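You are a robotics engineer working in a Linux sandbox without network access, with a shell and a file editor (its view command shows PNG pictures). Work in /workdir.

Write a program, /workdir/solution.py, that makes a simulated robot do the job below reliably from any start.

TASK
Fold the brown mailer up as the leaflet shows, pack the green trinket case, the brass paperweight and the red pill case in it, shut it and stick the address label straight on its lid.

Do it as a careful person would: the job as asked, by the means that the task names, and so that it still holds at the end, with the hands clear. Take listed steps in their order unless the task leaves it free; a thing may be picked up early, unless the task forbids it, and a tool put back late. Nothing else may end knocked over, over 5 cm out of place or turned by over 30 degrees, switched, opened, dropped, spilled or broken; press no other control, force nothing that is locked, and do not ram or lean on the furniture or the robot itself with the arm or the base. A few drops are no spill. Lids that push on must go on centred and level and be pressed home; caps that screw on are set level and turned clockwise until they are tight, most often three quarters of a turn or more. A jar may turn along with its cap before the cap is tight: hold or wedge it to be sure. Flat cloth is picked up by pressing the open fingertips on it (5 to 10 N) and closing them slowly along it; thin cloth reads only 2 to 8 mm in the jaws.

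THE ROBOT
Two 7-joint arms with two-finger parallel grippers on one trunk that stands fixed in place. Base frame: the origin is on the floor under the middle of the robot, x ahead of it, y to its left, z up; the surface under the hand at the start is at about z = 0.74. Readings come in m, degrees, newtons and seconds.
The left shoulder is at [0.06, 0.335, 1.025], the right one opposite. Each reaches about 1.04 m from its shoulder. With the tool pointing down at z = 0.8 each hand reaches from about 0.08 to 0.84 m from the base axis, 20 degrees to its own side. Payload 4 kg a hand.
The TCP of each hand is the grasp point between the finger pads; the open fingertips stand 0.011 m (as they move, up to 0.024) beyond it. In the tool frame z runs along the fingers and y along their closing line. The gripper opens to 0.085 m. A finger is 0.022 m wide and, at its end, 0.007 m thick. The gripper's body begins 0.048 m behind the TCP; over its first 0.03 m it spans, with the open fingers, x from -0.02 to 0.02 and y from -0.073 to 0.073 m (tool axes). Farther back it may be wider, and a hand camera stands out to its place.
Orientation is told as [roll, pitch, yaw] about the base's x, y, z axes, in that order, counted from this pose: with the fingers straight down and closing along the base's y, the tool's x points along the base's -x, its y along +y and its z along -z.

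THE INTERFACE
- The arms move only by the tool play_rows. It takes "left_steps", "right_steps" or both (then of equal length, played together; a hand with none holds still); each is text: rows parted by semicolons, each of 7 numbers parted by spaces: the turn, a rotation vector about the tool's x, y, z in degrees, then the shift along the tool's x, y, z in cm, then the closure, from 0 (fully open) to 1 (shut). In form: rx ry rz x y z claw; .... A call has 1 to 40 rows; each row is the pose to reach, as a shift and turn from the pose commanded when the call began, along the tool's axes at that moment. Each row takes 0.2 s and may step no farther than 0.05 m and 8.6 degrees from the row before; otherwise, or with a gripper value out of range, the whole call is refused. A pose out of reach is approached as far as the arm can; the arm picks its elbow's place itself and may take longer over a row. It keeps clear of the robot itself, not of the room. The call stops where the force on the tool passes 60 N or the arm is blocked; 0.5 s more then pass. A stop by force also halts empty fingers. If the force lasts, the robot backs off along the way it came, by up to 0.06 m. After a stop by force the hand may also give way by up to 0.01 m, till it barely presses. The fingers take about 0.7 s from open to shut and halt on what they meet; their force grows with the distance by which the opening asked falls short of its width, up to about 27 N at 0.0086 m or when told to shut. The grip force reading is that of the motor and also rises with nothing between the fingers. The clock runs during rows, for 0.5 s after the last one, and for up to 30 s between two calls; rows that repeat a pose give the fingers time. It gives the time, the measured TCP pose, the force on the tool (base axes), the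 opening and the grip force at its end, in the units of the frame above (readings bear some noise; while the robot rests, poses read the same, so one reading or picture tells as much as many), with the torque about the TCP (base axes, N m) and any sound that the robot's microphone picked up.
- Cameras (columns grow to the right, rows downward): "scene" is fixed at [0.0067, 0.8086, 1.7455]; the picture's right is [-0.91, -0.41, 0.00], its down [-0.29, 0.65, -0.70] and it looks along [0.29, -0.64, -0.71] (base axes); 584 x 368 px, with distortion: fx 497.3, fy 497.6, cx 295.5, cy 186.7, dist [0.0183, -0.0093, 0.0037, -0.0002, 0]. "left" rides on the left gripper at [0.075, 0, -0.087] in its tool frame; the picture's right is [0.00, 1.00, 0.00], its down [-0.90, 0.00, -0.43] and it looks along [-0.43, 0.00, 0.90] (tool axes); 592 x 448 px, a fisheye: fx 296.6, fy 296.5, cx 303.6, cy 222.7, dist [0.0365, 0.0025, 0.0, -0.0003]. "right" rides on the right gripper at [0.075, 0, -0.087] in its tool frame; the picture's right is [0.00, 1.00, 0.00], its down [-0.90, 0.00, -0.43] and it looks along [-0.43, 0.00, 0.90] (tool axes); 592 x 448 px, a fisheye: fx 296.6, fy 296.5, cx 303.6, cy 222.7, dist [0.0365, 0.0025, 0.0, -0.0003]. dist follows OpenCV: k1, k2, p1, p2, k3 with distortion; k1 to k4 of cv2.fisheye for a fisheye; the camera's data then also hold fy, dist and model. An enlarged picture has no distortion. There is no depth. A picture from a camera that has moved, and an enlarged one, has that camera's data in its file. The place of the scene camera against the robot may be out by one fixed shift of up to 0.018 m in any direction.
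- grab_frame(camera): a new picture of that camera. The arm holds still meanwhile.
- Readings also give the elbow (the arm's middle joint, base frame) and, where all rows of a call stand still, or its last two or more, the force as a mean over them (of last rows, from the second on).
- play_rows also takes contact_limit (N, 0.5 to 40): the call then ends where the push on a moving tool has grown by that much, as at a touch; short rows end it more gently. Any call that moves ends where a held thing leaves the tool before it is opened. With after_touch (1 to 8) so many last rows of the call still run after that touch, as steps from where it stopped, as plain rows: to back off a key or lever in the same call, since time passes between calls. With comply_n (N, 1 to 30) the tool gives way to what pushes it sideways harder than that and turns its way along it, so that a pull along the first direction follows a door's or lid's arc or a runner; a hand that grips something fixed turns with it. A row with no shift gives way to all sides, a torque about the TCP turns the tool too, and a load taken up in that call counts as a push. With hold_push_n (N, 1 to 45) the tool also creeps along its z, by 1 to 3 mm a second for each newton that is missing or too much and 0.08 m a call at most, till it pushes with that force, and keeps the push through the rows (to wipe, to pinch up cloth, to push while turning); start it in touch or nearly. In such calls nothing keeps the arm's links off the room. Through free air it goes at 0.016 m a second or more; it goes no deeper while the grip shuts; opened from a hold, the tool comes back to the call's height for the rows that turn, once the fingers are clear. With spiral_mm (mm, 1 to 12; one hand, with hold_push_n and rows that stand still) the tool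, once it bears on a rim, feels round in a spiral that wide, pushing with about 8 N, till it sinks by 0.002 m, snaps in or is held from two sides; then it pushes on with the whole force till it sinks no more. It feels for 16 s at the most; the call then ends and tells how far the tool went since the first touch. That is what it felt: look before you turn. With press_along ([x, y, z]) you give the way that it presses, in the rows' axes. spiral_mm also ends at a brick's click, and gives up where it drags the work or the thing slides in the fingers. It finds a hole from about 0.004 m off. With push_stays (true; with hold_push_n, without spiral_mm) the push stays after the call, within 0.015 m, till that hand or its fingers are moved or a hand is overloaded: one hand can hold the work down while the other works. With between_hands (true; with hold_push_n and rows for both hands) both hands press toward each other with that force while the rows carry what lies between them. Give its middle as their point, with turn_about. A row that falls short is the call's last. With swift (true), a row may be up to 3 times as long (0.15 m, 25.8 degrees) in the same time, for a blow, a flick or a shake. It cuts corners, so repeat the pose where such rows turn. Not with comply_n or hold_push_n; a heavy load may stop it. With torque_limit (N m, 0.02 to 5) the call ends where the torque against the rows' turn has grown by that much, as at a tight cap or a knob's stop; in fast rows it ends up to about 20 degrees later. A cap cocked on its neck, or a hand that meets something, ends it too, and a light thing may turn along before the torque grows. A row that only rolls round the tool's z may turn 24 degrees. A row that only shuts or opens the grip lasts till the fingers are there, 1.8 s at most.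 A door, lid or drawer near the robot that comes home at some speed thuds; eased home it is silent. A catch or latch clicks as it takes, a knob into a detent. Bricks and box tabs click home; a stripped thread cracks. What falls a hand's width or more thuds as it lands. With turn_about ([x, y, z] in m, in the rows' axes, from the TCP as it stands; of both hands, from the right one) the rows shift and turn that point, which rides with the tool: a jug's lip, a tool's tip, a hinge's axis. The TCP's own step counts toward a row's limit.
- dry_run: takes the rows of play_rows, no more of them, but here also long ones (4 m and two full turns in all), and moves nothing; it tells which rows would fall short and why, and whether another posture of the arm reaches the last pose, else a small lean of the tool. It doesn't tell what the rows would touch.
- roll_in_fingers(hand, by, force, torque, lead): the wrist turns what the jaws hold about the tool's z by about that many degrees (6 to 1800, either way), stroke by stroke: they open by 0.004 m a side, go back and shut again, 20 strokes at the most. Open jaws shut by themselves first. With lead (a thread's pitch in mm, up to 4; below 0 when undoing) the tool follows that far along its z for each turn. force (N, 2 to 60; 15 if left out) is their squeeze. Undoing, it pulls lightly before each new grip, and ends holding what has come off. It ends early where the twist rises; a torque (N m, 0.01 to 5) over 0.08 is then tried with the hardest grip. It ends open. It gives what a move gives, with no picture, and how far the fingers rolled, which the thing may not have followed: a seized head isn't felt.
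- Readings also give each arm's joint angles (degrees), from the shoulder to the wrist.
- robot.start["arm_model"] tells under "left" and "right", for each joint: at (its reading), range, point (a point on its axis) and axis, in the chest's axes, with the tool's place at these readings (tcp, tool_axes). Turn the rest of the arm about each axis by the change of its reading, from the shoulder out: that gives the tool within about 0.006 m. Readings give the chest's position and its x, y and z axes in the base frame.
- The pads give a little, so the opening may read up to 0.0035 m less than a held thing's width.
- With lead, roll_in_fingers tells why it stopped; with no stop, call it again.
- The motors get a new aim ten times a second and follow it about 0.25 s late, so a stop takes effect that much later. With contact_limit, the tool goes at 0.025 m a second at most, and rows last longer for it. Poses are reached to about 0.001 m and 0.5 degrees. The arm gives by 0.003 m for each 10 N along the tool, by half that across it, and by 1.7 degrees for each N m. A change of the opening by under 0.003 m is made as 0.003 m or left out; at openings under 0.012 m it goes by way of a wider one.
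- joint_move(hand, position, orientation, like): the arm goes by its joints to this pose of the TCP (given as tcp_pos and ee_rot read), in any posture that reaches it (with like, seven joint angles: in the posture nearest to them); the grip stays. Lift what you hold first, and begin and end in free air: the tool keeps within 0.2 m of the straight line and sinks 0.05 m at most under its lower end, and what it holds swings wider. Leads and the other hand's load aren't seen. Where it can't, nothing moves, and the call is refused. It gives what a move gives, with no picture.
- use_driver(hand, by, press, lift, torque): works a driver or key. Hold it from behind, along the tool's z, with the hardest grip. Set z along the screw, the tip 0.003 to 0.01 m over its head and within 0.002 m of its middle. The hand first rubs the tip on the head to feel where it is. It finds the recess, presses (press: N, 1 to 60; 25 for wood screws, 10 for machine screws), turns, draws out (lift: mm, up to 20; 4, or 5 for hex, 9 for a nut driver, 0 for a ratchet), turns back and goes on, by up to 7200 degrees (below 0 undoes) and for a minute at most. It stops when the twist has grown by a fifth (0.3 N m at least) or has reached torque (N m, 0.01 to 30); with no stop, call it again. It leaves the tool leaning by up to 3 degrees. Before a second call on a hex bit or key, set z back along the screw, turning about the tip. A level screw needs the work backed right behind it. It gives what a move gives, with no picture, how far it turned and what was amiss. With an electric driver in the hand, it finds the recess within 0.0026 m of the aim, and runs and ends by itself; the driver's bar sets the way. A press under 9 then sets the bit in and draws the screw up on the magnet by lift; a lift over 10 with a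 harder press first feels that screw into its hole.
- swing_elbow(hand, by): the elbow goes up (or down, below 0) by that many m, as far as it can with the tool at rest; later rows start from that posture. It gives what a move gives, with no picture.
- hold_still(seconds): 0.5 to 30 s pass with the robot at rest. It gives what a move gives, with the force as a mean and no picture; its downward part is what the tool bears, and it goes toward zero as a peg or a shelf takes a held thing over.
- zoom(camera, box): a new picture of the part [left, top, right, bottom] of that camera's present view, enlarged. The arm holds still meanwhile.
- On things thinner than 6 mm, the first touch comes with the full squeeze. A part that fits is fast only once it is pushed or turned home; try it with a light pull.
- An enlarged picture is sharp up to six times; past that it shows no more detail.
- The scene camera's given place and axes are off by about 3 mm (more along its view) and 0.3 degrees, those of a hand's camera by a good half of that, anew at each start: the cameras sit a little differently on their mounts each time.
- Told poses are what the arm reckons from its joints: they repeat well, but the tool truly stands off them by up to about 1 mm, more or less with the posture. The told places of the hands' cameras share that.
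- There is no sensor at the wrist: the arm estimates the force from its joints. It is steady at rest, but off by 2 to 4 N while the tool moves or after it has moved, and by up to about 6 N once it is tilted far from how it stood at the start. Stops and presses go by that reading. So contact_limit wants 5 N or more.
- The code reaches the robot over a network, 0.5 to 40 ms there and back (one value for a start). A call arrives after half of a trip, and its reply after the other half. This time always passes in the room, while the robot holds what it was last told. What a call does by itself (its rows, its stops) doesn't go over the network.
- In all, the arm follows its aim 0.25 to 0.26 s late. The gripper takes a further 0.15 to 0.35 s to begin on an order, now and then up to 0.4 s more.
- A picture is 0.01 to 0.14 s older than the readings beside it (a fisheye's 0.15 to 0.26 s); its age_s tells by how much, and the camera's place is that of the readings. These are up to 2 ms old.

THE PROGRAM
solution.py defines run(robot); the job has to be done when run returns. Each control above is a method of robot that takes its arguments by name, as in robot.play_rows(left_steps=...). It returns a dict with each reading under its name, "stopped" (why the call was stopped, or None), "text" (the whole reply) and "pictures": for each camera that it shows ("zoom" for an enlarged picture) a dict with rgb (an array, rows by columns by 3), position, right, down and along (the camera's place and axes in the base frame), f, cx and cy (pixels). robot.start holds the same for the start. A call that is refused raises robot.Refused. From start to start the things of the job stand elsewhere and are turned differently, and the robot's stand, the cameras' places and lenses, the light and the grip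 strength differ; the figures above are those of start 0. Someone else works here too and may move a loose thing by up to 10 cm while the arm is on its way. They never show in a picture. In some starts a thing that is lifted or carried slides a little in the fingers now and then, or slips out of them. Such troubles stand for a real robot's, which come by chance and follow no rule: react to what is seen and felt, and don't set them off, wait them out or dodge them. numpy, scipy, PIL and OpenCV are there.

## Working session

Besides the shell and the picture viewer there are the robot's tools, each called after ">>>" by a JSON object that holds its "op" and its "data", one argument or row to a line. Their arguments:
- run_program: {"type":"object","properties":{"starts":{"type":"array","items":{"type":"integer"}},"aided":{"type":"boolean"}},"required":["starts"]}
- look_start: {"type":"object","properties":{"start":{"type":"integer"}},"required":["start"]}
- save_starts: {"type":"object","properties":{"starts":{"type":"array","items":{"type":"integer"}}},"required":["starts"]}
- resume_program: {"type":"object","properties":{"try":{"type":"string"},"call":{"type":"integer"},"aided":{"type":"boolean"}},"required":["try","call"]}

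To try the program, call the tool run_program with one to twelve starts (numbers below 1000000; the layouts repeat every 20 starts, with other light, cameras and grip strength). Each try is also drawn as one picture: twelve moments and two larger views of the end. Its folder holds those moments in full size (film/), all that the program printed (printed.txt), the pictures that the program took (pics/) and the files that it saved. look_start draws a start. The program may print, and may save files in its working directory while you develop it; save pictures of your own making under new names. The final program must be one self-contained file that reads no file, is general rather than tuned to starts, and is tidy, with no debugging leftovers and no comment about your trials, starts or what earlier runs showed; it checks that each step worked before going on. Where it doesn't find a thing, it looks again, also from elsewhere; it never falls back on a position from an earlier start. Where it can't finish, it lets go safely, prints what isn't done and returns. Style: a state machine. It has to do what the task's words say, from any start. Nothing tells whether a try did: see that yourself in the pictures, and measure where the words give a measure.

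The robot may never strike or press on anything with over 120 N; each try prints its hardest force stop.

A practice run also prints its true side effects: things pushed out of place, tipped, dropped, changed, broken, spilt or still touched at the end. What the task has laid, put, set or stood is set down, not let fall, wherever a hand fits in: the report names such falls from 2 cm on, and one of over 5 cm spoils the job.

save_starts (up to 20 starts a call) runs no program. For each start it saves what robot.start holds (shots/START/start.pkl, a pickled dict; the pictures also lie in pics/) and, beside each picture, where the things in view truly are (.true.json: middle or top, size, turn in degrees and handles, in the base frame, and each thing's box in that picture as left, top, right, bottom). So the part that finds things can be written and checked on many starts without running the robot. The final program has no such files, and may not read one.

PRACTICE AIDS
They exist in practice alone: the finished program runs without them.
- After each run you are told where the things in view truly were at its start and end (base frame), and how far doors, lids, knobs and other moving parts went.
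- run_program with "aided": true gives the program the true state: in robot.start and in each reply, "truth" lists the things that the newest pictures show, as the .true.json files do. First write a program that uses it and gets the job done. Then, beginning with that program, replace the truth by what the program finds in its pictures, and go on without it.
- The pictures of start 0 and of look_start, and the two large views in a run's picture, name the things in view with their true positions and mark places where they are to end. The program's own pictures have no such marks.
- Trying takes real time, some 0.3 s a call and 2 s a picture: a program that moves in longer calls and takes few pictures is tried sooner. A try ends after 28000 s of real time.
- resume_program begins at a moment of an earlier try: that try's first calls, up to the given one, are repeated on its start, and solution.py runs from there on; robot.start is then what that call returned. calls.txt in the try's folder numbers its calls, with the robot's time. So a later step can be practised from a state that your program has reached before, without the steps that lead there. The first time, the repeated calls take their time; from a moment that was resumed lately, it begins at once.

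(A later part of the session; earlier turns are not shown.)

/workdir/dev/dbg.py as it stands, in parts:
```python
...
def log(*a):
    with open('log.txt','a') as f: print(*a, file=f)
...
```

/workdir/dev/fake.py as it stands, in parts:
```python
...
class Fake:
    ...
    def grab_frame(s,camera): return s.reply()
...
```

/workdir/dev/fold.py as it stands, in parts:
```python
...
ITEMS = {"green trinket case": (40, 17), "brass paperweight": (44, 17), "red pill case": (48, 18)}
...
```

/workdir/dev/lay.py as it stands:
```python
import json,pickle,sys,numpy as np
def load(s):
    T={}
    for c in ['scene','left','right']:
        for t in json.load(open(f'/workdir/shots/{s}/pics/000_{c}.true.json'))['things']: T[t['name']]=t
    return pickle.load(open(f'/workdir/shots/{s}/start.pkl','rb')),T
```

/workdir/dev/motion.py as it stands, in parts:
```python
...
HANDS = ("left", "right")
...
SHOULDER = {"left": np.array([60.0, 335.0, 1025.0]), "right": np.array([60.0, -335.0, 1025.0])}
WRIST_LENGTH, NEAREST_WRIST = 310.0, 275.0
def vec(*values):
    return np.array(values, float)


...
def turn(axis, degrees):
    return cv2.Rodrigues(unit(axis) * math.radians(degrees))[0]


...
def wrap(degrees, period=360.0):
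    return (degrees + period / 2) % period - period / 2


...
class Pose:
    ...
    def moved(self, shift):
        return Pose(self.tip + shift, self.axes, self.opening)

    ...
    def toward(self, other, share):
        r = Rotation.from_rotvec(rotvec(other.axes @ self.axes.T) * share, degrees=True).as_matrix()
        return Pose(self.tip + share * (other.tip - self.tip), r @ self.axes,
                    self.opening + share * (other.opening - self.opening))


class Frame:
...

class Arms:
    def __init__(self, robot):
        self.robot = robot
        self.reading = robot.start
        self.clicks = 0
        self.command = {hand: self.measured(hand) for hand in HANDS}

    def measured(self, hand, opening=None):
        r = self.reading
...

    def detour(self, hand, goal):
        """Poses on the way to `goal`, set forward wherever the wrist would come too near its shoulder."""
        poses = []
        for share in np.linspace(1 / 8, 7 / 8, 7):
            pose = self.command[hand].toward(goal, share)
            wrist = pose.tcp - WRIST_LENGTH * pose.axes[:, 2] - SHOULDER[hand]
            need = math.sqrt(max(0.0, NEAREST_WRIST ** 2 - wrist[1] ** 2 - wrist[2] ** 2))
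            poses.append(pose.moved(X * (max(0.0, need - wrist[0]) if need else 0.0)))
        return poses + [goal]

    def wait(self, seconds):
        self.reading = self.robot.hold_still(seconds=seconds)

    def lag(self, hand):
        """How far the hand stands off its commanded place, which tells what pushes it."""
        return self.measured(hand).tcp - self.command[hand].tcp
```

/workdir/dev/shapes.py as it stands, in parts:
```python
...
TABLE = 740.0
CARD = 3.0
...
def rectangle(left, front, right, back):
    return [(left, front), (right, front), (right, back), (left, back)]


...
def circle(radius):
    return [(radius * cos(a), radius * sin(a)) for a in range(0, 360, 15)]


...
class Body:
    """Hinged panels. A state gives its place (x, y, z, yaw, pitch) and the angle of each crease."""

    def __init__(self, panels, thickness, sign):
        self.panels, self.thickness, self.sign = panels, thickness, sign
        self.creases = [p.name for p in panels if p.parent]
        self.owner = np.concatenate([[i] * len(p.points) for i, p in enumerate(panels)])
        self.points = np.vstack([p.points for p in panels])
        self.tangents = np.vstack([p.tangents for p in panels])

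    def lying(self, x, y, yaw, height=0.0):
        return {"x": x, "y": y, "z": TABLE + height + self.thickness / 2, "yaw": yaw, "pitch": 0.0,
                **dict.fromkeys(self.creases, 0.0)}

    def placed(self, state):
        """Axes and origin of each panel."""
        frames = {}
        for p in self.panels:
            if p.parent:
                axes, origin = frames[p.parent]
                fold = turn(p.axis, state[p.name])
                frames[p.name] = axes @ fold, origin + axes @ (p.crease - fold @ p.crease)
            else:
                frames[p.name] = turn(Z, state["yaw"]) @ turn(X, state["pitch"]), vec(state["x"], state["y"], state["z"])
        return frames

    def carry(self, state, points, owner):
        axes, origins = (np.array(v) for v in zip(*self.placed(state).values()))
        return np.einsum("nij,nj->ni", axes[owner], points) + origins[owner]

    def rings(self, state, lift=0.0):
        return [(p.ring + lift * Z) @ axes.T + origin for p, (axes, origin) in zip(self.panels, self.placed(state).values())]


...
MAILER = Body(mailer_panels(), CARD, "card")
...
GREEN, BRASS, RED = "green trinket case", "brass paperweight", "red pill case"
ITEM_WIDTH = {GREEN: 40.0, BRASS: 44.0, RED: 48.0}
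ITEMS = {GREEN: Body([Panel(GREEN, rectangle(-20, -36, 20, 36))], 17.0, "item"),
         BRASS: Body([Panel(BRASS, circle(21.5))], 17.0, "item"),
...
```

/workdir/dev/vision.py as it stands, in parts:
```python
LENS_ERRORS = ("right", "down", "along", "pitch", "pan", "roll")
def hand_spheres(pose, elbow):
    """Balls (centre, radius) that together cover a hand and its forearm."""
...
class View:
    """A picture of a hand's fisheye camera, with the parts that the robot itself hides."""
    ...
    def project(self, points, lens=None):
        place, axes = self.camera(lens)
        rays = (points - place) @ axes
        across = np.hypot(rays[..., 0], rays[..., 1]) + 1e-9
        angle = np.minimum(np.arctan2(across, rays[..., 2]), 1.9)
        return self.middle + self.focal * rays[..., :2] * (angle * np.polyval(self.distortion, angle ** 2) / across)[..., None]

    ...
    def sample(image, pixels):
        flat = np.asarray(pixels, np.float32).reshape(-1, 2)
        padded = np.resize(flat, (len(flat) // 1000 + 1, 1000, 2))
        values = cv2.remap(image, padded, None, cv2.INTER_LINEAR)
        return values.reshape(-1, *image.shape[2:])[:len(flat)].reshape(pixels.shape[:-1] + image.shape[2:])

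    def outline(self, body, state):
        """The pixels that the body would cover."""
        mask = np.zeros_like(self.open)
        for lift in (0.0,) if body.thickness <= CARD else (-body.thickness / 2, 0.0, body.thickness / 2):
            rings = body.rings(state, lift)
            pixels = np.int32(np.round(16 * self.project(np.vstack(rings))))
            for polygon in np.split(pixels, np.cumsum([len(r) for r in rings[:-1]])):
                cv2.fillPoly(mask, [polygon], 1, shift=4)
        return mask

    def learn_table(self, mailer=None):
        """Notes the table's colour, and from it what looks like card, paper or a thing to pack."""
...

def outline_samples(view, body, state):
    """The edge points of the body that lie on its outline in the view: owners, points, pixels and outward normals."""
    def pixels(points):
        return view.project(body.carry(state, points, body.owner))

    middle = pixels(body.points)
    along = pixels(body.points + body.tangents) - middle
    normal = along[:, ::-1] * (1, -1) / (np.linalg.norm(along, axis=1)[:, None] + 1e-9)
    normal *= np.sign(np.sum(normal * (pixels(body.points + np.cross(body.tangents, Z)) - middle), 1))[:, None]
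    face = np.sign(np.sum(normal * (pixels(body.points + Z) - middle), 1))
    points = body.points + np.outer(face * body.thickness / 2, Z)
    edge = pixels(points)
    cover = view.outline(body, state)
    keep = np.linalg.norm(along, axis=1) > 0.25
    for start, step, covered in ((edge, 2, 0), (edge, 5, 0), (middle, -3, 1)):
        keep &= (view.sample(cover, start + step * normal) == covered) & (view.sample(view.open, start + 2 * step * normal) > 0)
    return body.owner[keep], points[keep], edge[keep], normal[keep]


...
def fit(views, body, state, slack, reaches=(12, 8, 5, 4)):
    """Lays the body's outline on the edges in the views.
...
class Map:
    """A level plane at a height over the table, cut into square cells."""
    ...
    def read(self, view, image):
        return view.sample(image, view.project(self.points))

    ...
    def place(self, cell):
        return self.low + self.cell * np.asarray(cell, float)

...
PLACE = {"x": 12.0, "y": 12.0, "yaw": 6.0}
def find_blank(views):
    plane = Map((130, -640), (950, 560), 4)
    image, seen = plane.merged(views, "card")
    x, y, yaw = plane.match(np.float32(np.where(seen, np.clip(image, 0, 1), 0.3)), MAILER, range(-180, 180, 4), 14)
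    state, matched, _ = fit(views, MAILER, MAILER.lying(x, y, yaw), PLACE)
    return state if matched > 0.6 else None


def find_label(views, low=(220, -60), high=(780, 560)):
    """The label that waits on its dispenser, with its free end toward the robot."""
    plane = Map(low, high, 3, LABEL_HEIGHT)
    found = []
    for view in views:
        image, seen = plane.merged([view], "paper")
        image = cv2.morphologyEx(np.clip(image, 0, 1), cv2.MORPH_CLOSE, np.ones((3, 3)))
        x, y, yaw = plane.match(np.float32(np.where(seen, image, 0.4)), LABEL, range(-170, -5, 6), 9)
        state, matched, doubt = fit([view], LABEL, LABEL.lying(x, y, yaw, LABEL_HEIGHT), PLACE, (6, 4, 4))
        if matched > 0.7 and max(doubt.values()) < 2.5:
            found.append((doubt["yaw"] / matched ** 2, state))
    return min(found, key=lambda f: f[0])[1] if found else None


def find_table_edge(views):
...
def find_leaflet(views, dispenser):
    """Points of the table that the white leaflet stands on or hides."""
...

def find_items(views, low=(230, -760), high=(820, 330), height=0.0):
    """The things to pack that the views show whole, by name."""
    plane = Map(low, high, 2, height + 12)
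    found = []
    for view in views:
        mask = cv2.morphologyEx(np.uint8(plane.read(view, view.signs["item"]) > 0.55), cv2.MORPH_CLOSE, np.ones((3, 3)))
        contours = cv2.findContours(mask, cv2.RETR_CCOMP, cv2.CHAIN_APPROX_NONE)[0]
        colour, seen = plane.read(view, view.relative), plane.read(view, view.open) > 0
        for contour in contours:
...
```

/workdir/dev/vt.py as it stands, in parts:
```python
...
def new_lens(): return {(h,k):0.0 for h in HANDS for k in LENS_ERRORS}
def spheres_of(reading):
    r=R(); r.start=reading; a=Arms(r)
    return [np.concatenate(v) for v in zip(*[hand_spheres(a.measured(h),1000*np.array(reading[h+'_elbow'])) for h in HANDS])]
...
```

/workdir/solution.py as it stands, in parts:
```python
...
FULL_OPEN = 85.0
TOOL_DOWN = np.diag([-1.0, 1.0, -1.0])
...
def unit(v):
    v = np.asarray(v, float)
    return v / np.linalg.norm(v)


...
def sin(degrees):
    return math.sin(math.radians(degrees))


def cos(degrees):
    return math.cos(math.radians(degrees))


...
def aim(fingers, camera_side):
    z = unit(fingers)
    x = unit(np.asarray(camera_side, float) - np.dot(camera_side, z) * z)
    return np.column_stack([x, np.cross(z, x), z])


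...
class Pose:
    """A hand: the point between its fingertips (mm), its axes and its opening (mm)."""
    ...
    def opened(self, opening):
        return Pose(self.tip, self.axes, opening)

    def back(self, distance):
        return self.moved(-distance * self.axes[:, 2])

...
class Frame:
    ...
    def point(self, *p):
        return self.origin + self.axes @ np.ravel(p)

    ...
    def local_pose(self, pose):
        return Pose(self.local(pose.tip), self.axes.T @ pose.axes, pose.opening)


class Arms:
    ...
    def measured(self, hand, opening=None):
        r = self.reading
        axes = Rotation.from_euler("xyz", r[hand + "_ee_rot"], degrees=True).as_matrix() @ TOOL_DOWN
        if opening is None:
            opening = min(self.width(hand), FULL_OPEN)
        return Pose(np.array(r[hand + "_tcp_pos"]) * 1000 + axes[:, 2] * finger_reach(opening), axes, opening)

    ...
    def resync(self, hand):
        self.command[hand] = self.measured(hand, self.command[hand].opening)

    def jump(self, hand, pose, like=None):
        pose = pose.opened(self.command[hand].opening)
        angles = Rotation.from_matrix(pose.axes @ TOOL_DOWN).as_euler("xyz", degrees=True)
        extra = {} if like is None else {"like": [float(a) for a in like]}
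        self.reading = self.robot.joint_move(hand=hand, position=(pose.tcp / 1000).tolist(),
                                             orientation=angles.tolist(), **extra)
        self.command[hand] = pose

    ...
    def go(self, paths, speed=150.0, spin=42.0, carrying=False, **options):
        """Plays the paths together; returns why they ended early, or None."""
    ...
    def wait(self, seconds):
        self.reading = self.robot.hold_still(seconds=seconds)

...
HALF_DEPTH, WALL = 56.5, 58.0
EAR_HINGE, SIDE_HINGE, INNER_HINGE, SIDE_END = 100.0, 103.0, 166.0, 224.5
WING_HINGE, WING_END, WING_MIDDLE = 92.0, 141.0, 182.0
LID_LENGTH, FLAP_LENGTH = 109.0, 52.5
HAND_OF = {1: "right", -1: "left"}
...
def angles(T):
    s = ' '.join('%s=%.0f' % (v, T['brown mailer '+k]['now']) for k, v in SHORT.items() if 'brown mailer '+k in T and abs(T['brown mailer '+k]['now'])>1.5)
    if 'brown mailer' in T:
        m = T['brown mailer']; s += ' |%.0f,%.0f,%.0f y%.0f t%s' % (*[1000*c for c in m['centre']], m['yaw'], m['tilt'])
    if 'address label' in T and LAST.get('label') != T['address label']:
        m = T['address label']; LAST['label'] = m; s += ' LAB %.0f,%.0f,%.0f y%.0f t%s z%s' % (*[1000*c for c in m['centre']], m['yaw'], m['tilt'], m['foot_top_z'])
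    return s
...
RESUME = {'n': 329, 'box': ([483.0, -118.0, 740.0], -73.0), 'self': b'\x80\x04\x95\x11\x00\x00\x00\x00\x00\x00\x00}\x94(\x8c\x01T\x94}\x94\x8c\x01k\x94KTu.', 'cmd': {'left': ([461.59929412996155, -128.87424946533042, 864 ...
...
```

View /workdir/v.png

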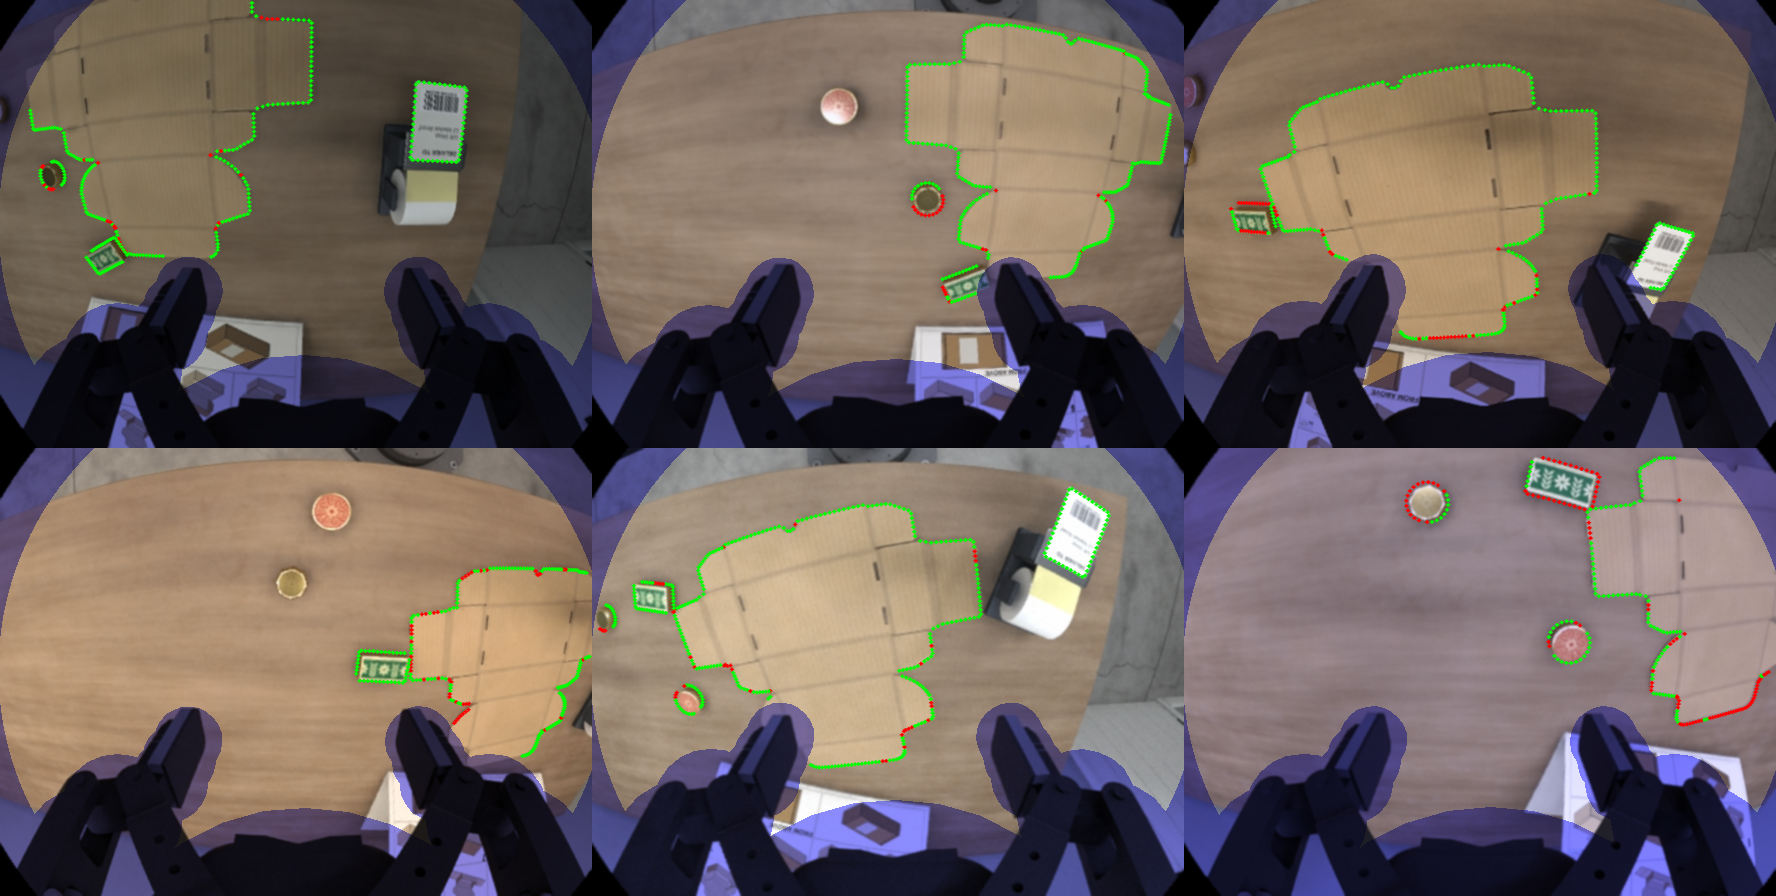

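```bash
cd /workdir/dev && python3 - <<'E'
s=open('vision.py').read()
i=s.index('def find_items')
s=s[:i]+'''def find_blobs(view, plane):
    """Small things that stand out from table and card: (place, yaw of the short side, width, length, colour)."""
    mask = np.uint8(plane.read(view, view.signs["item"]) > 0.6)
    mask = cv2.morphologyEx(mask, cv2.MORPH_CLOSE, np.ones((3, 3)))
    colour, seen = plane.read(view, view.relative), plane.read(view, view.open) > 0
    blobs = []
    for contour in cv2.findContours(mask, cv2.RETR_EXTERNAL, cv2.CHAIN_APPROX_NONE)[0]:
        hull = cv2.convexHull(contour)
        centre, sides, angle = cv2.minAreaRect(hull)
        width, length = sorted((np.array(sides) + 0.8) * plane.cell)
        if 34 < width < 68 and length < 100 and cv2.contourArea(contour) > 0.6 * cv2.contourArea(hull):
            inside = cv2.fillConvexPoly(np.zeros_like(mask), hull, 1)
            if seen[cv2.dilate(inside, np.ones((3, 3))) > 0].all():
                blobs.append((plane.place(centre), angle + 90 * (sides[0] > sides[1]), width, length,
                              np.median(colour[(inside & mask) > 0], 0)))
    return blobs
'''
open('vision.py','w').write(s)
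E
cat > t2.py <<'E'
from vt import *
from lay import load
out={n:[] for n in ITEMS}
for s in range(20):
    st,T=load(s); lens=new_lens()
    V=[View(h,st['pictures'][h],spheres_of(st),lens).learn_table() for h in HANDS]
    for v in V:
        for c,yaw,w,l,col in find_blobs(v,Map((230,-760),(820,330),1.5,9)):
            n=min(ITEMS,key=lambda n:np.linalg.norm(c-vec(*T[n]['centre'][:2])*1000)); e=c-vec(*T[n]['centre'][:2])*1000
            d=np.linalg.norm(c-v.told_place[:2])/(v.told_place[2]-740)
            t='%d%s sl%.1f e%.0f,%.0f y%.0f %.0fx%.0f c%.2f,%.2f,%.2f'%(s,v.hand[0],d,*e,wrap(yaw-T[n]['yaw'],180) if n==GREEN else 0,w,l,*col)
            if np.linalg.norm(e)>25: print('other',c,t)
            else: out[n].append(t)
for n in out: print(n,len(out[n])); print(' | '.join(out[n]))
E
python3 t2.py
```

```text
other [797.8  10.2] 4r sl1.1 e147,81 y-41 45x57 c0.07,0.16,-0.04
other [800. -37.] 4r sl1.1 e149,34 y49 40x40 c-0.12,-0.13,0.42
green trinket case 29
0l sl1.1 e0,-2 y-1 54x87 c-0.22,0.10,0.09 | 0r sl0.6 e-1,0 y-1 43x81 c-0.33,0.10,0.08 | 1l sl1.1 e0,-2 y1 43x94 c-0.28,0.12,0.10 | 2r sl0.2 e-3,1 y1 42x74 c-0.31,0.07,0.20 | 4l sl1.1 e-1,0 y0 41x91 c-0.30,0.09,0.11 | 4r sl0.7 e-2,-1 y0 50x78 c-0.26,0.10,0.16 | 5l sl1.1 e2,-4 y0 60x79 c-0.21,0.10,0.08 | 5r sl0.3 e-1,0 y0 42x77 c-0.34,0.08,0.17 | 6l sl1.1 e1,-8 y1 53x90 c-0.22,0.11,0.09 | 7r sl0.7 e-0,1 y0 40x85 c-0.32,0.10,0.08 | 8l sl1.1 e0,2 y-1 56x84 c-0.22,0.12,0.06 | 8r sl0.5 e-3,-2 y1 42x81 c-0.35,0.10,0.14 | 9l sl1.1 e2,-3 y0 48x92 c-0.25,0.14,0.05 | 9r sl0.5 e-2,-3 y-0 47x77 c-0.30,0.12,0.08 | 10r sl0.7 e0,-3 y-1 40x85 c-0.33,0.10,0.11 | 11l sl1.1 e-0,-1 y-1 55x88 c-0.21,0.09,0.16 | 11r sl0.5 e-0,-5 y-1 44x77 c-0.33,0.08,0.15 | 12r sl1.0 e-1,-1 y-0 48x88 c-0.26,0.11,0.08 | 13l sl1.4 e-2,-1 y0 58x94 c-0.18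,0.11,0.08 | 13r sl0.9 e-3,-1 y-0 55x73 c-0.25,0.12,0.06 | 14l sl1.0 e-1,-13 y0 43x92 c-0.26,0.08,0.15 | 14r sl0.2 e0,-5 y1 42x76 c-0.20,-0.15,0.48 | 15r sl0.5 e-3,2 y0 48x74 c-0.31,0.08,0.15 | 16r sl0.6 e0,1 y1 51x74 c-0.30,0.08,0.09 | 17l sl1.0 e1,-3 y-1 45x90 c-0.26,0.09,0.17 | 17r sl0.3 e-0,-2 y-0 40x72 c-0.32,0.08,0.22 | 18r sl0.2 e-1,-2 y-0 42x76 c-0.31,0.03,0.15 | 19l sl1.2 e1,-4 y-0 62x80 c-0.22,0.09,0.08 | 19r sl0.4 e-1,1 y-1 43x78 c-0.35,0.06,0.16
brass paperweight 34
0l sl1.2 e0,5 y0 40x54 c-0.02,0.18,-0.29 | 0r sl0.3 e-2,2 y0 42x45 c-0.17,-0.22,0.54 | 1l sl1.1 e-1,2 y0 42x55 c-0.02,0.25,-0.53 | 1r sl0.4 e-3,0 y0 39x43 c-0.05,0.21,-0.37 | 2r sl0.4 e-4,1 y0 40x43 c-0.05,0.22,-0.41 | 3l sl0.9 e-1,-1 y0 42x54 c-0.02,0.18,-0.10 | 3r sl0.2 e-2,-5 y0 40x46 c-0.13,-0.18,0.67 | 4r sl0.2 e-1,0 y0 39x40 c-0.05,0.18,-0.35 | 5l sl1.0 e-1,-0 y0 42x51 c-0.03,0.21,-0.37 | 5r sl0.1 e-2,0 y0 40x40 c-0.04,0.17,-0.14 | 6r sl0.0 e1,3 y0 38x39 c-0.02,0.22,-0.30 | 7l sl0.9 e1,6 y0 40x49 c-0.02,0.22,-0.38 | 7r sl0.2 e-3,2 y0 37x42 c-0.03,0.20,-0.11 | 8l sl1.1 e-0,6 y0 43x55 c-0.02,0.22,-0.43 | 8r sl0.1 e-2,-1 y0 41x42 c-0.03,0.21,-0.02 | 9r sl0.2 e-3,-1 y0 37x41 c-0.04,0.21,-0.02 | 10l sl1.4 e1,-3 y0 41x60 c-0.01,0.21,-0.43 | 10r sl0.4 e-2,-2 y0 41x47 c-0.05,0.18,0.11 | 11l sl1.2 e-3,3 y0 43x56 c-0.02,0.22,-0.38 | 11r sl0.7 e-4,-4 y0 43x48 c-0.03,0.22,-0.23 | 12r sl0.6 e-2,2 y0 41x47 c-0.04,0.22,-0.33 | 13l sl1.2 e-4,4 y0 43x55 c-0.01,0.23,-0.39 | 13r sl0.6 e-4,-2 y0 42x46 c-0.03,0.24,-0.33 | 14l sl1.2 e-3,-9 y0 43x54 c-0.01,0.22,-0.43 | 14r sl0.4 e-4,-4 y0 41x42 c-0.04,0.20,-0.38 | 15l sl0.9 e0,1 y0 43x53 c-0.03,0.23,-0.28 | 15r sl0.7 e-6,1 y0 42x49 c-0.03,0.23,-0.15 | 16l sl1.1 e1,0 y0 45x52 c-0.03,0.21,-0.40 | 16r sl0.3 e-2,2 y0 41x43 c-0.04,0.20,-0.43 | 17l sl1.4 e-2,1 y0 40x57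 c-0.03,0.20,-0.36 | 17r sl0.2 e0,-1 y0 35x42 c-0.05,0.17,0.19 | 18r sl0.3 e-2,-1 y0 41x44 c-0.04,0.20,-0.30 | 19l sl1.2 e-1,-0 y0 42x58 c-0.01,0.22,-0.46 | 19r sl0.2 e-3,1 y0 39x43 c-0.05,0.16,0.12
red pill case 30
0l sl0.9 e1,-1 y0 45x66 c0.18,0.02,-0.12 | 0r sl0.2 e-2,1 y0 45x47 c0.24,0.01,-0.08 | 1r sl0.2 e1,-2 y0 43x47 c0.07,-0.09,0.27 | 2l sl1.5 e2,-5 y0 48x78 c0.16,0.02,-0.05 | 2r sl0.7 e-1,0 y0 49x61 c0.21,0.03,-0.07 | 3r sl0.2 e-4,-4 y0 45x46 c0.18,-0.02,0.19 | 4l sl1.0 e-1,1 y0 48x67 c0.18,0.02,-0.05 | 4r sl0.3 e0,-2 y0 48x48 c0.23,0.02,0.01 | 5l sl0.7 e0,-2 y0 44x59 c-0.10,-0.15,0.48 | 6l sl1.1 e-1,-10 y0 48x70 c0.17,0.03,-0.08 | 6r sl0.5 e1,1 y0 49x55 c0.22,0.04,-0.08 | 7l sl1.0 e3,3 y0 45x66 c0.16,0.01,-0.11 | 7r sl0.1 e-1,-1 y0 45x46 c0.23,0.01,-0.16 | 9r sl0.1 e-1,-1 y0 46x46 c0.24,0.01,-0.01 | 10l sl1.1 e3,-6 y0 47x68 c0.19,0.02,-0.10 | 10r sl0.1 e1,-0 y0 46x46 c0.12,-0.06,0.14 | 11l sl0.9 e-0,-2 y0 47x65 c0.18,0.02,-0.01 | 11r sl0.2 e0,-3 y0 48x49 c-0.18,-0.26,0.57 | 12r sl0.1 e1,-1 y0 44x45 c0.24,0.03,-0.12 | 13r sl0.4 e2,-2 y0 48x54 c-0.14,-0.13,0.35 | 14r sl0.8 e-3,-7 y0 48x63 c0.19,0.04,-0.10 | 15r sl0.2 e-6,-1 y0 45x46 c0.25,0.01,-0.11 | 16l sl1.2 e4,-3 y0 47x70 c0.16,0.01,-0.14 | 16r sl0.2 e-1,-1 y0 46x49 c0.15,-0.05,0.08 | 17l sl1.1 e2,-3 y0 48x69 c0.17,0.02,-0.01 | 17r sl0.5 e1,-5 y0 45x53 c0.24,0.02,-0.04 | 18l sl1.5 e3,-4 y0 48x79 c0.15,0.02,-0.07 | 18r sl0.8 e-0,0 y0 48x61 c0.18,0.03,-0.03 | 19l sl1.5 e1,-6 y0 49x77 c0.14,0.01,-0.02 | 19r sl0.4 e-2,0 y0 46x55 c0.22,0.02,-0.04
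```

```bash
cd /workdir/dev && cp fold.py fold_old.py && cp stub.py stub_old.py
python3 - <<'E'
s=open('shapes.py').read()
s=s.replace('''"""Hinged panels. A state gives its place (x, y, z, yaw, pitch) and the angle of each crease."""''','''"""Hinged panels. A state gives the plane that the body lies on, its place there and the angle of each crease."""''')
s=s.replace('''        return {"x": x, "y": y, "z": TABLE + height + self.thickness / 2, "yaw": yaw, "pitch": 0.0,
                **dict.fromkeys(self.creases, 0.0)}''','''        plane = np.eye(3), (TABLE + height + self.thickness / 2) * Z
        return {"plane": plane, "x": float(x), "y": float(y), "yaw": float(yaw), **dict.fromkeys(self.creases, 0.0)}''')
s=s.replace('''                frames[p.name] = turn(Z, state["yaw"]) @ turn(X, state["pitch"]), vec(state["x"], state["y"], state["z"])''','''                axes, origin = state["plane"]
                frames[p.name] = axes @ turn(Z, state["yaw"]), origin + axes @ vec(state["x"], state["y"], 0)''')
i=s.index('ITEMS = {')
s=s[:i].replace('ITEM_WIDTH = {GREEN: 40.0, BRASS: 44.0, RED: 48.0}','ITEM_SIZE = {GREEN: (40.0, 72.0), BRASS: (43.0, 43.0), RED: (48.0, 48.0)}\nITEM_HEIGHT = 18.0')
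s=s.replace('''    def rings(self, state, lift=0.0):
        return [(p.ring + lift * Z) @ axes.T''','''    def rings(self, state):
        return [p.ring @ axes.T''')
s+='''

def frame_of(state):
    return Frame((state["x"], state["y"], TABLE), state["yaw"])
'''
open('shapes.py','w').write(s)

s=open('vision.py').read()
s=s.replace('''        for lift in (0.0,) if body.thickness <= CARD else (-body.thickness / 2, 0.0, body.thickness / 2):
            rings = body.rings(state, lift)
            pixels = np.int32(np.round(16 * self.project(np.vstack(rings))))
            for polygon in np.split(pixels, np.cumsum([len(r) for r in rings[:-1]])):
                cv2.fillPoly(mask, [polygon], 1, shift=4)
''','''        rings = body.rings(state)
        pixels = np.int32(np.round(16 * self.project(np.vstack(rings))))
        for polygon in np.split(pixels, np.cumsum([len(r) for r in rings[:-1]])):
            cv2.fillPoly(mask, [polygon], 1, shift=4)
''')
s=s.replace('''def find_label(views''','''def swept(views, state, creases):
    """The state in which the creases, turned alike, cover the most card and the least of anything else."""
    gains = [np.float32((2 * np.clip(v.signs["card"], 0, 1) - 1) * v.open) for v in views]

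    def merit(trial):
        covered = sum(cv2.sumElems(cv2.bitwise_and(g, g, mask=v.outline(MAILER, trial)))[0] for v, g in zip(views, gains))
        return covered - 3 * abs(trial[creases[0]] - state[creases[0]])

    lowest = 0 if "wall" in creases[0] else -60
    return max([state] + [{**state, **dict.fromkeys(creases, float(a))} for a in range(lowest, 125, 5)], key=merit)


def shifted(views, state, reach, step):
    """The place nearby at which the mailer's outline agrees best with the views."""
    shifts = np.stack(np.meshgrid(*[np.arange(-reach, reach + 1, step, dtype=float)] * 2, [0.0]), -1).reshape(-1, 3)
    best = (-np.inf, 0.0, 0.0, 0.0)
    probes = []
    for view in views:
        owner, points, edge, normal = (v[::3] for v in outline_samples(view, MAILER, state, False))
        if len(edge):
            gap = normal * (0.6 * step * view.focal[0] / np.linalg.norm(MAILER.carry(state, points, owner) - view.told_place, axis=1))[:, None]
            probes.append((view, owner, points, gap, np.float32(np.clip(view.signs["card"], 0, 1))))
    for yaw in state["yaw"] + np.arange(-reach, reach + 1, step) / 3:
        score = np.zeros(len(shifts))
        for view, owner, points, gap, card in probes:
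            pixels = view.project(MAILER.carry({**state, "yaw": yaw}, points, owner) + shifts[:, None])
            seen = view.sample(view.open, pixels - gap) * view.sample(view.open, pixels + gap)
            score += np.sum(seen * (view.sample(card, pixels - gap) - view.sample(card, pixels + gap)), 1)
        best = max(best, (score.max(), *shifts[score.argmax(), :2], yaw))
    return {**state, "x": state["x"] + best[1], "y": state["y"] + best[2], "yaw": best[3]}


def track_mailer(views, state, unsure):
    """Follows the mailer from its last state; `unsure` lists the groups of creases that may have changed much."""
    best = None, 0.0
    for searches in ((), ((24, 8),), ((120, 15), (16, 8))):
        guess = state
        for reach, step in searches:
            guess = shifted(views, guess, reach, step)
        for creases in unsure:
            guess = swept(views, guess, creases)
        bent = {n: 4.0 for n in MAILER.creases if guess[n]}
        guess, matched, doubt = fit(views, MAILER, guess, {**PLACE, **bent})
        if matched > best[1] and max(doubt[n] for n in PLACE) < 2:
            best = guess, matched
        if best[1] > 0.8:
            break
    return best


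def find_label(views''')
s=s.replace("def outline_samples(view, body, state):","def outline_samples(view, body, state, only_seen=True):")
s=s.replace('''        keep &= (view.sample(cover, start + step * normal) == covered) & (view.sample(view.open, start + 2 * step * normal) > 0)''','''        keep &= view.sample(cover, start + step * normal) == covered
        if only_seen:
            keep &= view.sample(view.open, start + 2 * step * normal) > 0''')
i=s.index('def find_blobs')
s=s[:i]+'''def find_blobs(view, plane):
    """Small things that stand out from table and card, each with the name that its colour tells, if any."""
    mask = cv2.morphologyEx(np.uint8(plane.read(view, view.signs["item"]) > 0.6), cv2.MORPH_CLOSE, np.ones((3, 3)))
    colour, seen = plane.read(view, view.relative), plane.read(view, view.open) > 0
    blobs = []
    for contour in cv2.findContours(mask, cv2.RETR_EXTERNAL, cv2.CHAIN_APPROX_NONE)[0]:
        hull = cv2.convexHull(contour)
        centre, sides, angle = cv2.minAreaRect(hull)
        width, length = sorted((np.array(sides) + 0.8) * plane.cell)
        if not (34 < width < 68 and length < 100 and cv2.contourArea(contour) > 0.6 * cv2.contourArea(hull)):
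            continue
        inside = cv2.fillConvexPoly(np.zeros_like(mask), hull, 1)
        if not seen[cv2.dilate(inside, np.ones((3, 3))) > 0].all():
            continue
        redness, yellowness, light = np.median(colour[(inside & mask) > 0], 0)
        if length > 68 and redness < -0.12 and (yellowness > 0 or length > 1.55 * width):
            name = GREEN
        elif redness > 0.05 and yellowness < 0.09:
            name = RED
        elif yellowness > 0.12 and redness < 0.05 and width < 50:
            name = BRASS
        elif light > 0.1 and width < 54:
            name = None
        else:
            continue
        blobs.append((name, Frame((*plane.place(centre), TABLE), angle + 90 * (sides[0] > sides[1]))))
    return blobs


def find_items(views, known):
    """The things to pack that the views show whole. One that glares is told by where it was last."""
    plane = Map((230, -760), (760, 330), 1.5, ITEM_HEIGHT / 2)
    found = []
    for view in views:
        for name, place in find_blobs(view, plane):
            near = [n for n in known if n != GREEN and np.linalg.norm(known[n].origin - place.origin) < 25]
            if name or near:
                found.append((np.linalg.norm(place.origin - view.told_place), name or near[0], place))
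    return {name: place for _, name, place in sorted(found, key=lambda f: -f[0])}
'''
open('vision.py','w').write(s)

s=open('motion.py').read()
i=s.index('    def detour'); j=s.index('    def wait')
s=s[:i]+'''    def detour(self, hand, goal):
        """Poses on the way to `goal`. The camera swings round on the inner side, and the wrist keeps off its shoulder."""
        start = self.command[hand]
        middle = start.toward(goal, 0.5)
        if abs(inwardness(hand, goal) - inwardness(hand, start)) > 70:
            swing = (inwardness(hand, goal) + inwardness(hand, start)) / 2 - inwardness(hand, middle)
            middle.axes = turn(Z, swing if hand == "left" else -swing) @ middle.axes
        poses = []
        for share in np.linspace(1 / 8, 7 / 8, 7):
            pose = start.toward(middle, 2 * share) if share < 0.5 else middle.toward(goal, 2 * share - 1)
            wrist = wrist_offset(hand, pose)
            need = math.sqrt(max(0.0, NEAREST_WRIST ** 2 - wrist[1] ** 2 - wrist[2] ** 2))
            poses.append(pose.moved(X * (max(0.0, need - wrist[0]) if need else 0.0)))
        return poses + [goal]

'''+s[j:]
s=s.replace('''class Arms:''','''def wrist_offset(hand, pose):
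    return pose.tcp - WRIST_LENGTH * pose.axes[:, 2] - SHOULDER[hand]


def inwardness(hand, pose):
    """How far the hand's camera is turned from its own shoulder toward the other arm; the wrist allows about 0 to 300."""
    camera, home = pose.axes[:, 0], SHOULDER[hand] - pose.tip
    angle = math.degrees(math.atan2(camera[1], camera[0]) - math.atan2(home[1], home[0]))
    return wrap((angle if hand == "left" else -angle) - 120) + 120


class Arms:''')
open('motion.py','w').write(s)
E
python3 - <<'E'
import sys; sys.path.insert(0,'/workdir/dev')
from lay import load
import numpy as np
for s in range(20):
    st,T=load(s)
    print(s,[(int(T[n]['centre'][0]*1000),int(T[n]['centre'][1]*1000)) for n in ('green trinket case','brass paperweight','red pill case')],T['green trinket case']['yaw'],[np.round(st[h+'_tcp_pos'],2).tolist() for h in ('left','right')])
E
```

```text
0 [(625, -235), (458, -350), (338, -247)] 74.0 [[0.44, 0.15, 1.08], [0.48, -0.25, 1.03]]
1 [(683, -174), (533, -248), (405, -363)] -156.0 [[0.52, 0.16, 1.03], [0.46, -0.29, 1.05]]
2 [(383, -179), (556, -254), (648, -172)] 96.0 [[0.52, 0.26, 0.98], [0.49, -0.23, 0.99]]
3 [(315, -329), (491, -197), (426, -308)] -136.0 [[0.54, 0.09, 0.99], [0.56, -0.28, 0.98]]
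4 [(651, -71), (337, -184), (502, -138)] -139.0 [[0.48, 0.25, 1.03], [0.45, -0.11, 1.06]]
5 [(578, -313), (416, -333), (374, -231)] -72.0 [[0.37, 0.04, 1.05], [0.54, -0.32, 0.99]]
6 [(677, -188), (372, -300), (564, -233)] -4.0 [[0.52, 0.15, 1.02], [0.45, -0.31, 1.07]]
7 [(715, -242), (496, -298), (388, -330)] 90.0 [[0.45, 0.08, 1.06], [0.47, -0.27, 1.08]]
8 [(634, -57), (473, -144), (368, -260)] 89.0 [[0.44, 0.32, 1.07], [0.53, -0.1, 0.98]]
9 [(613, -249), (493, -382), (401, -332)] 177.0 [[0.53, 0.11, 1.0], [0.51, -0.37, 1.05]]
10 [(665, -270), (525, -457), (476, -336)] -66.0 [[0.37, 0.05, 1.04], [0.51, -0.35, 0.99]]
11 [(540, -479), (651, -480), (409, -388)] -130.0 [[0.54, -0.04, 1.06], [0.43, -0.46, 1.06]]
12 [(748, -225), (552, -420), (379, -263)] 125.0 [[0.52, 0.17, 1.02], [0.47, -0.27, 1.01]]
13 [(709, -298), (616, -246), (436, -376)] -13.0 [[0.51, 0.19, 1.05], [0.49, -0.24, 0.99]]
14 [(466, -235), (539, -324), (718, -199)] -173.0 [[0.43, 0.16, 1.08], [0.46, -0.28, 1.08]]
15 [(529, -370), (670, -165), (392, -294)] -72.0 [[0.53, 0.11, 1.02], [0.49, -0.24, 1.01]]
16 [(630, -354), (518, -333), (417, -387)] -19.0 [[0.38, 0.03, 1.03], [0.49, -0.32, 0.99]]
17 [(428, -292), (452, -435), (613, -270)] 169.0 [[0.45, 0.08, 1.03], [0.57, -0.37, 0.99]]
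18 [(379, -287), (534, -294), (712, -218)] -149.0 [[0.51, 0.19, 0.98], [0.49, -0.24, 1.05]]
19 [(565, -316), (482, -383), (585, -408)] 148.0 [[0.38, 0.01, 1.0], [0.49, -0.39, 1.04]]
```

```bash
cd /workdir/dev && python3 - <<'E'
s=open('vision.py').read()
s=s.replace("Map((230, -760), (760, 330), 1.5, ITEM_HEIGHT / 2)","Map((220, -760), (860, 330), 1.5, ITEM_HEIGHT / 2)")
s=s.replace('''    blobs = []
    for contour in''','''    paper = plane.read(view, view.signs["paper"])
    blobs = []
    for contour in''')
s=s.replace('''        if not seen[cv2.dilate(inside, np.ones((3, 3))) > 0].all():
            continue''','''        rim, around = (cv2.dilate(inside, np.ones((size, size))) > inside for size in (3, 13))
        if not seen[rim].all() or np.mean(paper[around] > 0.7) > 0.25:
            continue''')
open('vision.py','w').write(s)
E
cat > plan.py <<'E'


# Rectangles (left, front, right, back) in the mailer's frame: what it covers, and what the hands sweep low down.
FLAT_AREA = [(-228, -60, 228, 60), (-153, -115, 153, 115), (-141, 115, 141, 218), (-88, 218, 88, 276)]
RAISED_AREA = [(-228, -60, 228, 60), (-153, -115, 153, 115)]
FLAT_ROOM = [(-245, -120, 245, 120), (-165, 120, 260, 285)]
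RAISED_ROOM = [(-335, -150, 335, 150)]
ITEM_ROOM = [(-260, -150, 290, 260)]


def clearance(frame, rectangles, points):
    """How far each point lies outside all the rectangles; negative inside."""
    local = frame.local(np.reshape(points, (-1, 3)))[:, None, :2]
    sides = np.array(rectangles, float)
    beyond = np.maximum(sides[:, :2] - local, local - sides[:, 2:])
    return (np.linalg.norm(np.maximum(beyond, 0), axis=2) + np.minimum(beyond.max(2), 0)).min(1)


def between(start, goal, count):
    turned = wrap(goal.yaw - start.yaw)
    return [Frame(start.origin + k * (goal.origin - start.origin), start.yaw + k * turned) for k in np.linspace(0, 1, count)]


class Table:
    """What stands round the work and must be left as it is."""

    def __init__(self, edge, label, leaflet):
        self.edge, self.label, self.leaflet = edge, label, leaflet

    def dispenser(self, with_label):
        """Points round the dispenser's foot, and round the label that juts out over it."""
        front = -LABEL_LENGTH / 2 if with_label else 10
        return np.array([self.label.point(x, y, 0) for x in (-42, 0, 42) for y in np.linspace(front, 138, 6)])

    def workplace(self, start, flat):
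        """Where to slide the mailer so that both arms reach it and nothing stands in their way."""
        area, room = (FLAT_AREA, FLAT_ROOM) if flat else (RAISED_AREA, RAISED_ROOM)
        leaflet = self.leaflet[self.leaflet[:, 0] < self.leaflet[:, 0].min(initial=np.inf) + 70][::3]
        foot, tall = np.vstack([self.dispenser(False), leaflet]), np.vstack([self.dispenser(True), leaflet])
        had = min(12.0, clearance(start, area, foot).min())
        options = []
        for yaw in (-95, -90, -85, -80, -75):
            for y in range(-280, 41, 10):
                for x in range(400, 561, 10):
                    place = Frame((x, y, TABLE), yaw)
                    over = place.point(15, -HALF_DEPTH - WALL, 0)[0] - self.edge
                    if over < -25 or (flat and -8 < over < 28):
                        continue
                    best_x, best_y = (470, -60) if flat else (515, -90)
                    reach = np.linalg.norm((place.point(28, 0, 0) - SHOULDER["left"])[:2])
                    cost = (abs(x - best_x) * (0.5 if flat else 1) + 0.3 * abs(y - best_y) + 2 * abs(yaw + 85) + 5 * max(0, reach - 680)
                            + 5 * max(0, (440 if flat else 490) - x) + 6 * max(0, -clearance(place, room, tall).min()))
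                    options.append((cost, len(options), place))
        for _, _, place in sorted(options):
            if all(clearance(f, area, foot).min() >= had - 3 for f in between(start, place, 8)):
                return place
        return None

    def parking(self, item, others, frames):
        """The nearest spot at which the item is clear of the mailer in all the frames, or None if it is clear already."""
        def gap(points):
            return np.min([clearance(f, ITEM_ROOM, points) for f in frames], 0)

        if gap(item.origin)[0] > 30:
            return None
        spots = Map((max(self.edge + 70, 340), -670), (680, -200), 10).points.reshape(-1, 3)
        reach = np.linalg.norm((spots - SHOULDER["right"])[:, :2], axis=1)
        cost = np.linalg.norm(spots - item.origin, axis=1) + 20 * np.maximum(0, 40 - gap(spots))
        cost += 5 * np.maximum(0, np.abs(reach - 520) - 110)
        for points, distance in ((np.reshape([o.origin for o in others], (-1, 3)), 110), (self.leaflet, 130)):
            nearest = np.linalg.norm(spots[:, None] - points, axis=2).min(1, initial=np.inf)
            cost += 20 * np.maximum(0, distance - nearest)
        return spots[cost.argmin()]

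    def grip_frame(self, name, item, others, tilts):
        """The way round to take an item with the right hand: a frame whose x is the closing line, and the hand's tilt."""
        reach = ITEM_SIZE[name][0] / 2 + 23
        options = []
        for yaw in item.yaw + np.arange(0, 360, 180 if name == GREEN else 10):
            for tilt in tilts:
                frame = Frame(item.origin, yaw)
                pose = frame.pose(item_grip(tilt))
                inward, wrist = inwardness("right", pose), np.linalg.norm(wrist_offset("right", pose))
                cost = 0.2 * abs(inward - 25) + 3 * max(0, -inward) + abs(tilt - tilts[0]) + 3 * max(0, 275 - wrist, wrist - 715)
                for other, place in others.items():
                    width, length = ITEM_SIZE[other]
                    rim = [place.point(*p, 0) for p in (circle(width / 2) if width == length else rectangle(-20, -36, 20, 36) + [(20, 0), (-20, 0)])]
                    cost += 6 * max(0, 6 - clearance(frame, [(-reach, -12, reach, 12)], rim).min())
                cost += 2 * max(0, 10 - clearance(frame, [(-60, -70, 60, 20)], self.leaflet).min(initial=10))
                options.append((cost, len(options), frame, tilt))
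        return min(options)[2:]


def leaning(side, lean, camera=-Y):
    """Axes of a hand that leans out to its side by `lean`."""
    return aim(-vec(side * sin(lean), 0, cos(lean)), camera)


def item_grip(tilt):
    return Pose(vec(0, 4 * sin(tilt), 5 + 7 * abs(sin(tilt))), turn(X, tilt) @ leaning(1, 0))


def label_grip(side, swing, dip=0.0):
    """The hand that pinches a front corner of the label, pointing inward by `swing` and down by `dip`."""
    heading = vec(-side * sin(swing), cos(swing), 0)
    corner = vec(side * LABEL_WIDTH / 2, -LABEL_LENGTH / 2, 0)
    return Pose(corner + 19 * unit(vec(-side, 1, 0)), aim(heading * cos(dip) - Z * sin(dip), -side * np.cross(heading, Z)))


def touching(point, normal, axes, press=0.0):
    """The shut hand whose tip touches the card at `point`, from the side that `normal` points to."""
    half = 11 * abs(normal @ axes[:, 0]) + 7 * abs(normal @ axes[:, 1])
    return Pose(point + normal * (half + CARD / 2 - press), axes)


def wall_axes(end, angle):
    """Foot, up direction and outer normal of the front (end -1) or back (end 1) wall, folded by `angle`."""
    return (vec(0, end * HALF_DEPTH, CARD / 2), vec(0, end * cos(angle), sin(angle)),
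            vec(0, end * sin(angle), -cos(angle)))


def lid_axes(lid, flap):
    """The flap's crease and the directions of lid and flap, for a lid that leans forward by `lid` from upright."""
    along = vec(0, -sin(lid), cos(lid))
    return vec(0, HALF_DEPTH + 2, WALL + CARD / 2) + LID_LENGTH * along, along, vec(0, -sin(lid + flap), cos(lid + flap))
E
cat > job.py <<'E'


SETTING_TIME = 5.0
PALM_TILT = 42.0
WALL_MIDDLE = 99.4
LID_TOP = WALL + CARD - 1
POSTURE = vec(-10, 28, -45, 83, 20, 80, 143)
LABEL_SPOT = vec(20, -2, LID_TOP)
LABEL_SLOPE = 30.0
# For each item: where it is set down, the hand's tilt there, and how far it is then pushed sideways.
PACKING = {GREEN: ((-32, 10), 12, -22), BRASS: ((30, 25), 22, 26), RED: ((10, -10), 4, 0)}
ATTEMPTS = 4


class Trouble(Exception):
    """A step did not come off."""


class Job:
    def __init__(self, robot):
        self.robot, self.arms = robot, Arms(robot)
        self.lens = {(hand, k): 0.0 for hand in HANDS for k in LENS_ERRORS}
        self.mailer = self.table = self.holder = self.label_hold = None
        self.box = Frame((470, 0, TABLE), -90)
        self.items, self.packed, self.unsure = {}, [], []

    # Moving

    def world_move(self, paths, speed=150.0, **options):
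        halted = self.arms.go(paths, speed, **options)
        if halted:
            raise Trouble("a move ended early (%s)" % halted)

    def move(self, paths, speed=150.0, **options):
        self.world_move({h: [self.box.pose(q) for q in (p if isinstance(p, list) else [p])] for h, p in paths.items()},
                        speed, **options)

    def world_travel(self, goals, speed=240.0, **options):
        self.world_move({h: self.arms.detour(h, goal) for h, goal in goals.items()}, speed, **options)

    def travel(self, goals, speed=240.0):
        self.world_travel({h: self.box.pose(goal) for h, goal in goals.items()}, speed)

    def now(self, hand):
        return self.box.local_pose(self.arms.command[hand])

    @staticmethod
    def ready(side):
        return Pose(vec(side * 185, -25, 140), leaning(side, 25, -Y - 0.4 * side * X))

    @staticmethod
    def lookout(side):
        return Pose(vec(side * 215, -35, 215), turn(X, 18) @ leaning(side, 32, -Y - 0.25 * side * X))

    def stand_by(self, pose=None):
        self.travel({hand: (pose or self.ready)(side) for side, hand in HAND_OF.items()})

    def withdraw(self):
        """Opens both hands a little and takes them up out of whatever they were doing."""
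        self.holder = None
        for hand in HANDS:
            self.arms.resync(hand)
            pose = self.arms.command[hand].opened(min(FULL_OPEN, self.arms.width(hand) + 12))
            if pose.tip[2] < TABLE + 250:
                self.arms.go({hand: [pose.moved(2 * Z), pose.moved(2 * Z), pose.back(70).moved(5 * Z)]}, 90)
        for side, hand in HAND_OF.items():
            pose = self.arms.command[hand]
            self.arms.go({hand: self.arms.detour(hand, pose.moved(max(0.0, TABLE + 250 - pose.tip[2]) * Z - 20 * side * Y))}, 160)

    # Looking

    def views(self, hands=HANDS):
        self.arms.wait(0.5)
        balls = [hand_spheres(self.arms.measured(h), 1000 * np.array(self.arms.reading[h + "_elbow"])) for h in HANDS]
        spheres = [np.concatenate(v) for v in zip(*balls)]
        return [View(h, self.robot.grab_frame(camera=h)["pictures"][h], spheres, self.lens).learn_table(self.mailer) for h in hands]

    def expect(self, angles):
        """Notes where creases ought to be now; the next look tries them at every angle."""
        for creases, angle in angles.items():
            creases = creases if isinstance(creases, tuple) else (creases,)
            self.mailer.update(dict.fromkeys(creases, float(angle)))
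            if creases not in self.unsure:
                self.unsure.append(creases)

    def look(self):
        """Finds the mailer again and returns how far it has moved."""
        self.seen = self.views()
        state, matched = track_mailer(self.seen, self.mailer, self.unsure)
        if matched < 0.5:
            raise Trouble("the mailer is not in sight")
        before, self.mailer, self.box, self.unsure = self.box, state, frame_of(state), []
        return max(np.linalg.norm(self.box.origin - before.origin), 2 * abs(self.box.yaw - before.yaw))

    def approach(self, goals):
        """Brings the hands to poses by the mailer, and follows it if it is found to have moved."""
        for _ in range(3):
            self.travel(goals)
            if self.look() < 10:
                return
        raise Trouble("the mailer keeps moving")

    def require(self, crease, low, high=125):
        if not low <= self.mailer[crease] <= high:
            raise Trouble("the %s stands at %.0f degrees" % (crease, self.mailer[crease]))

    def look_from_above(self, x, spread, height, inward=0.0, middle=-40.0):
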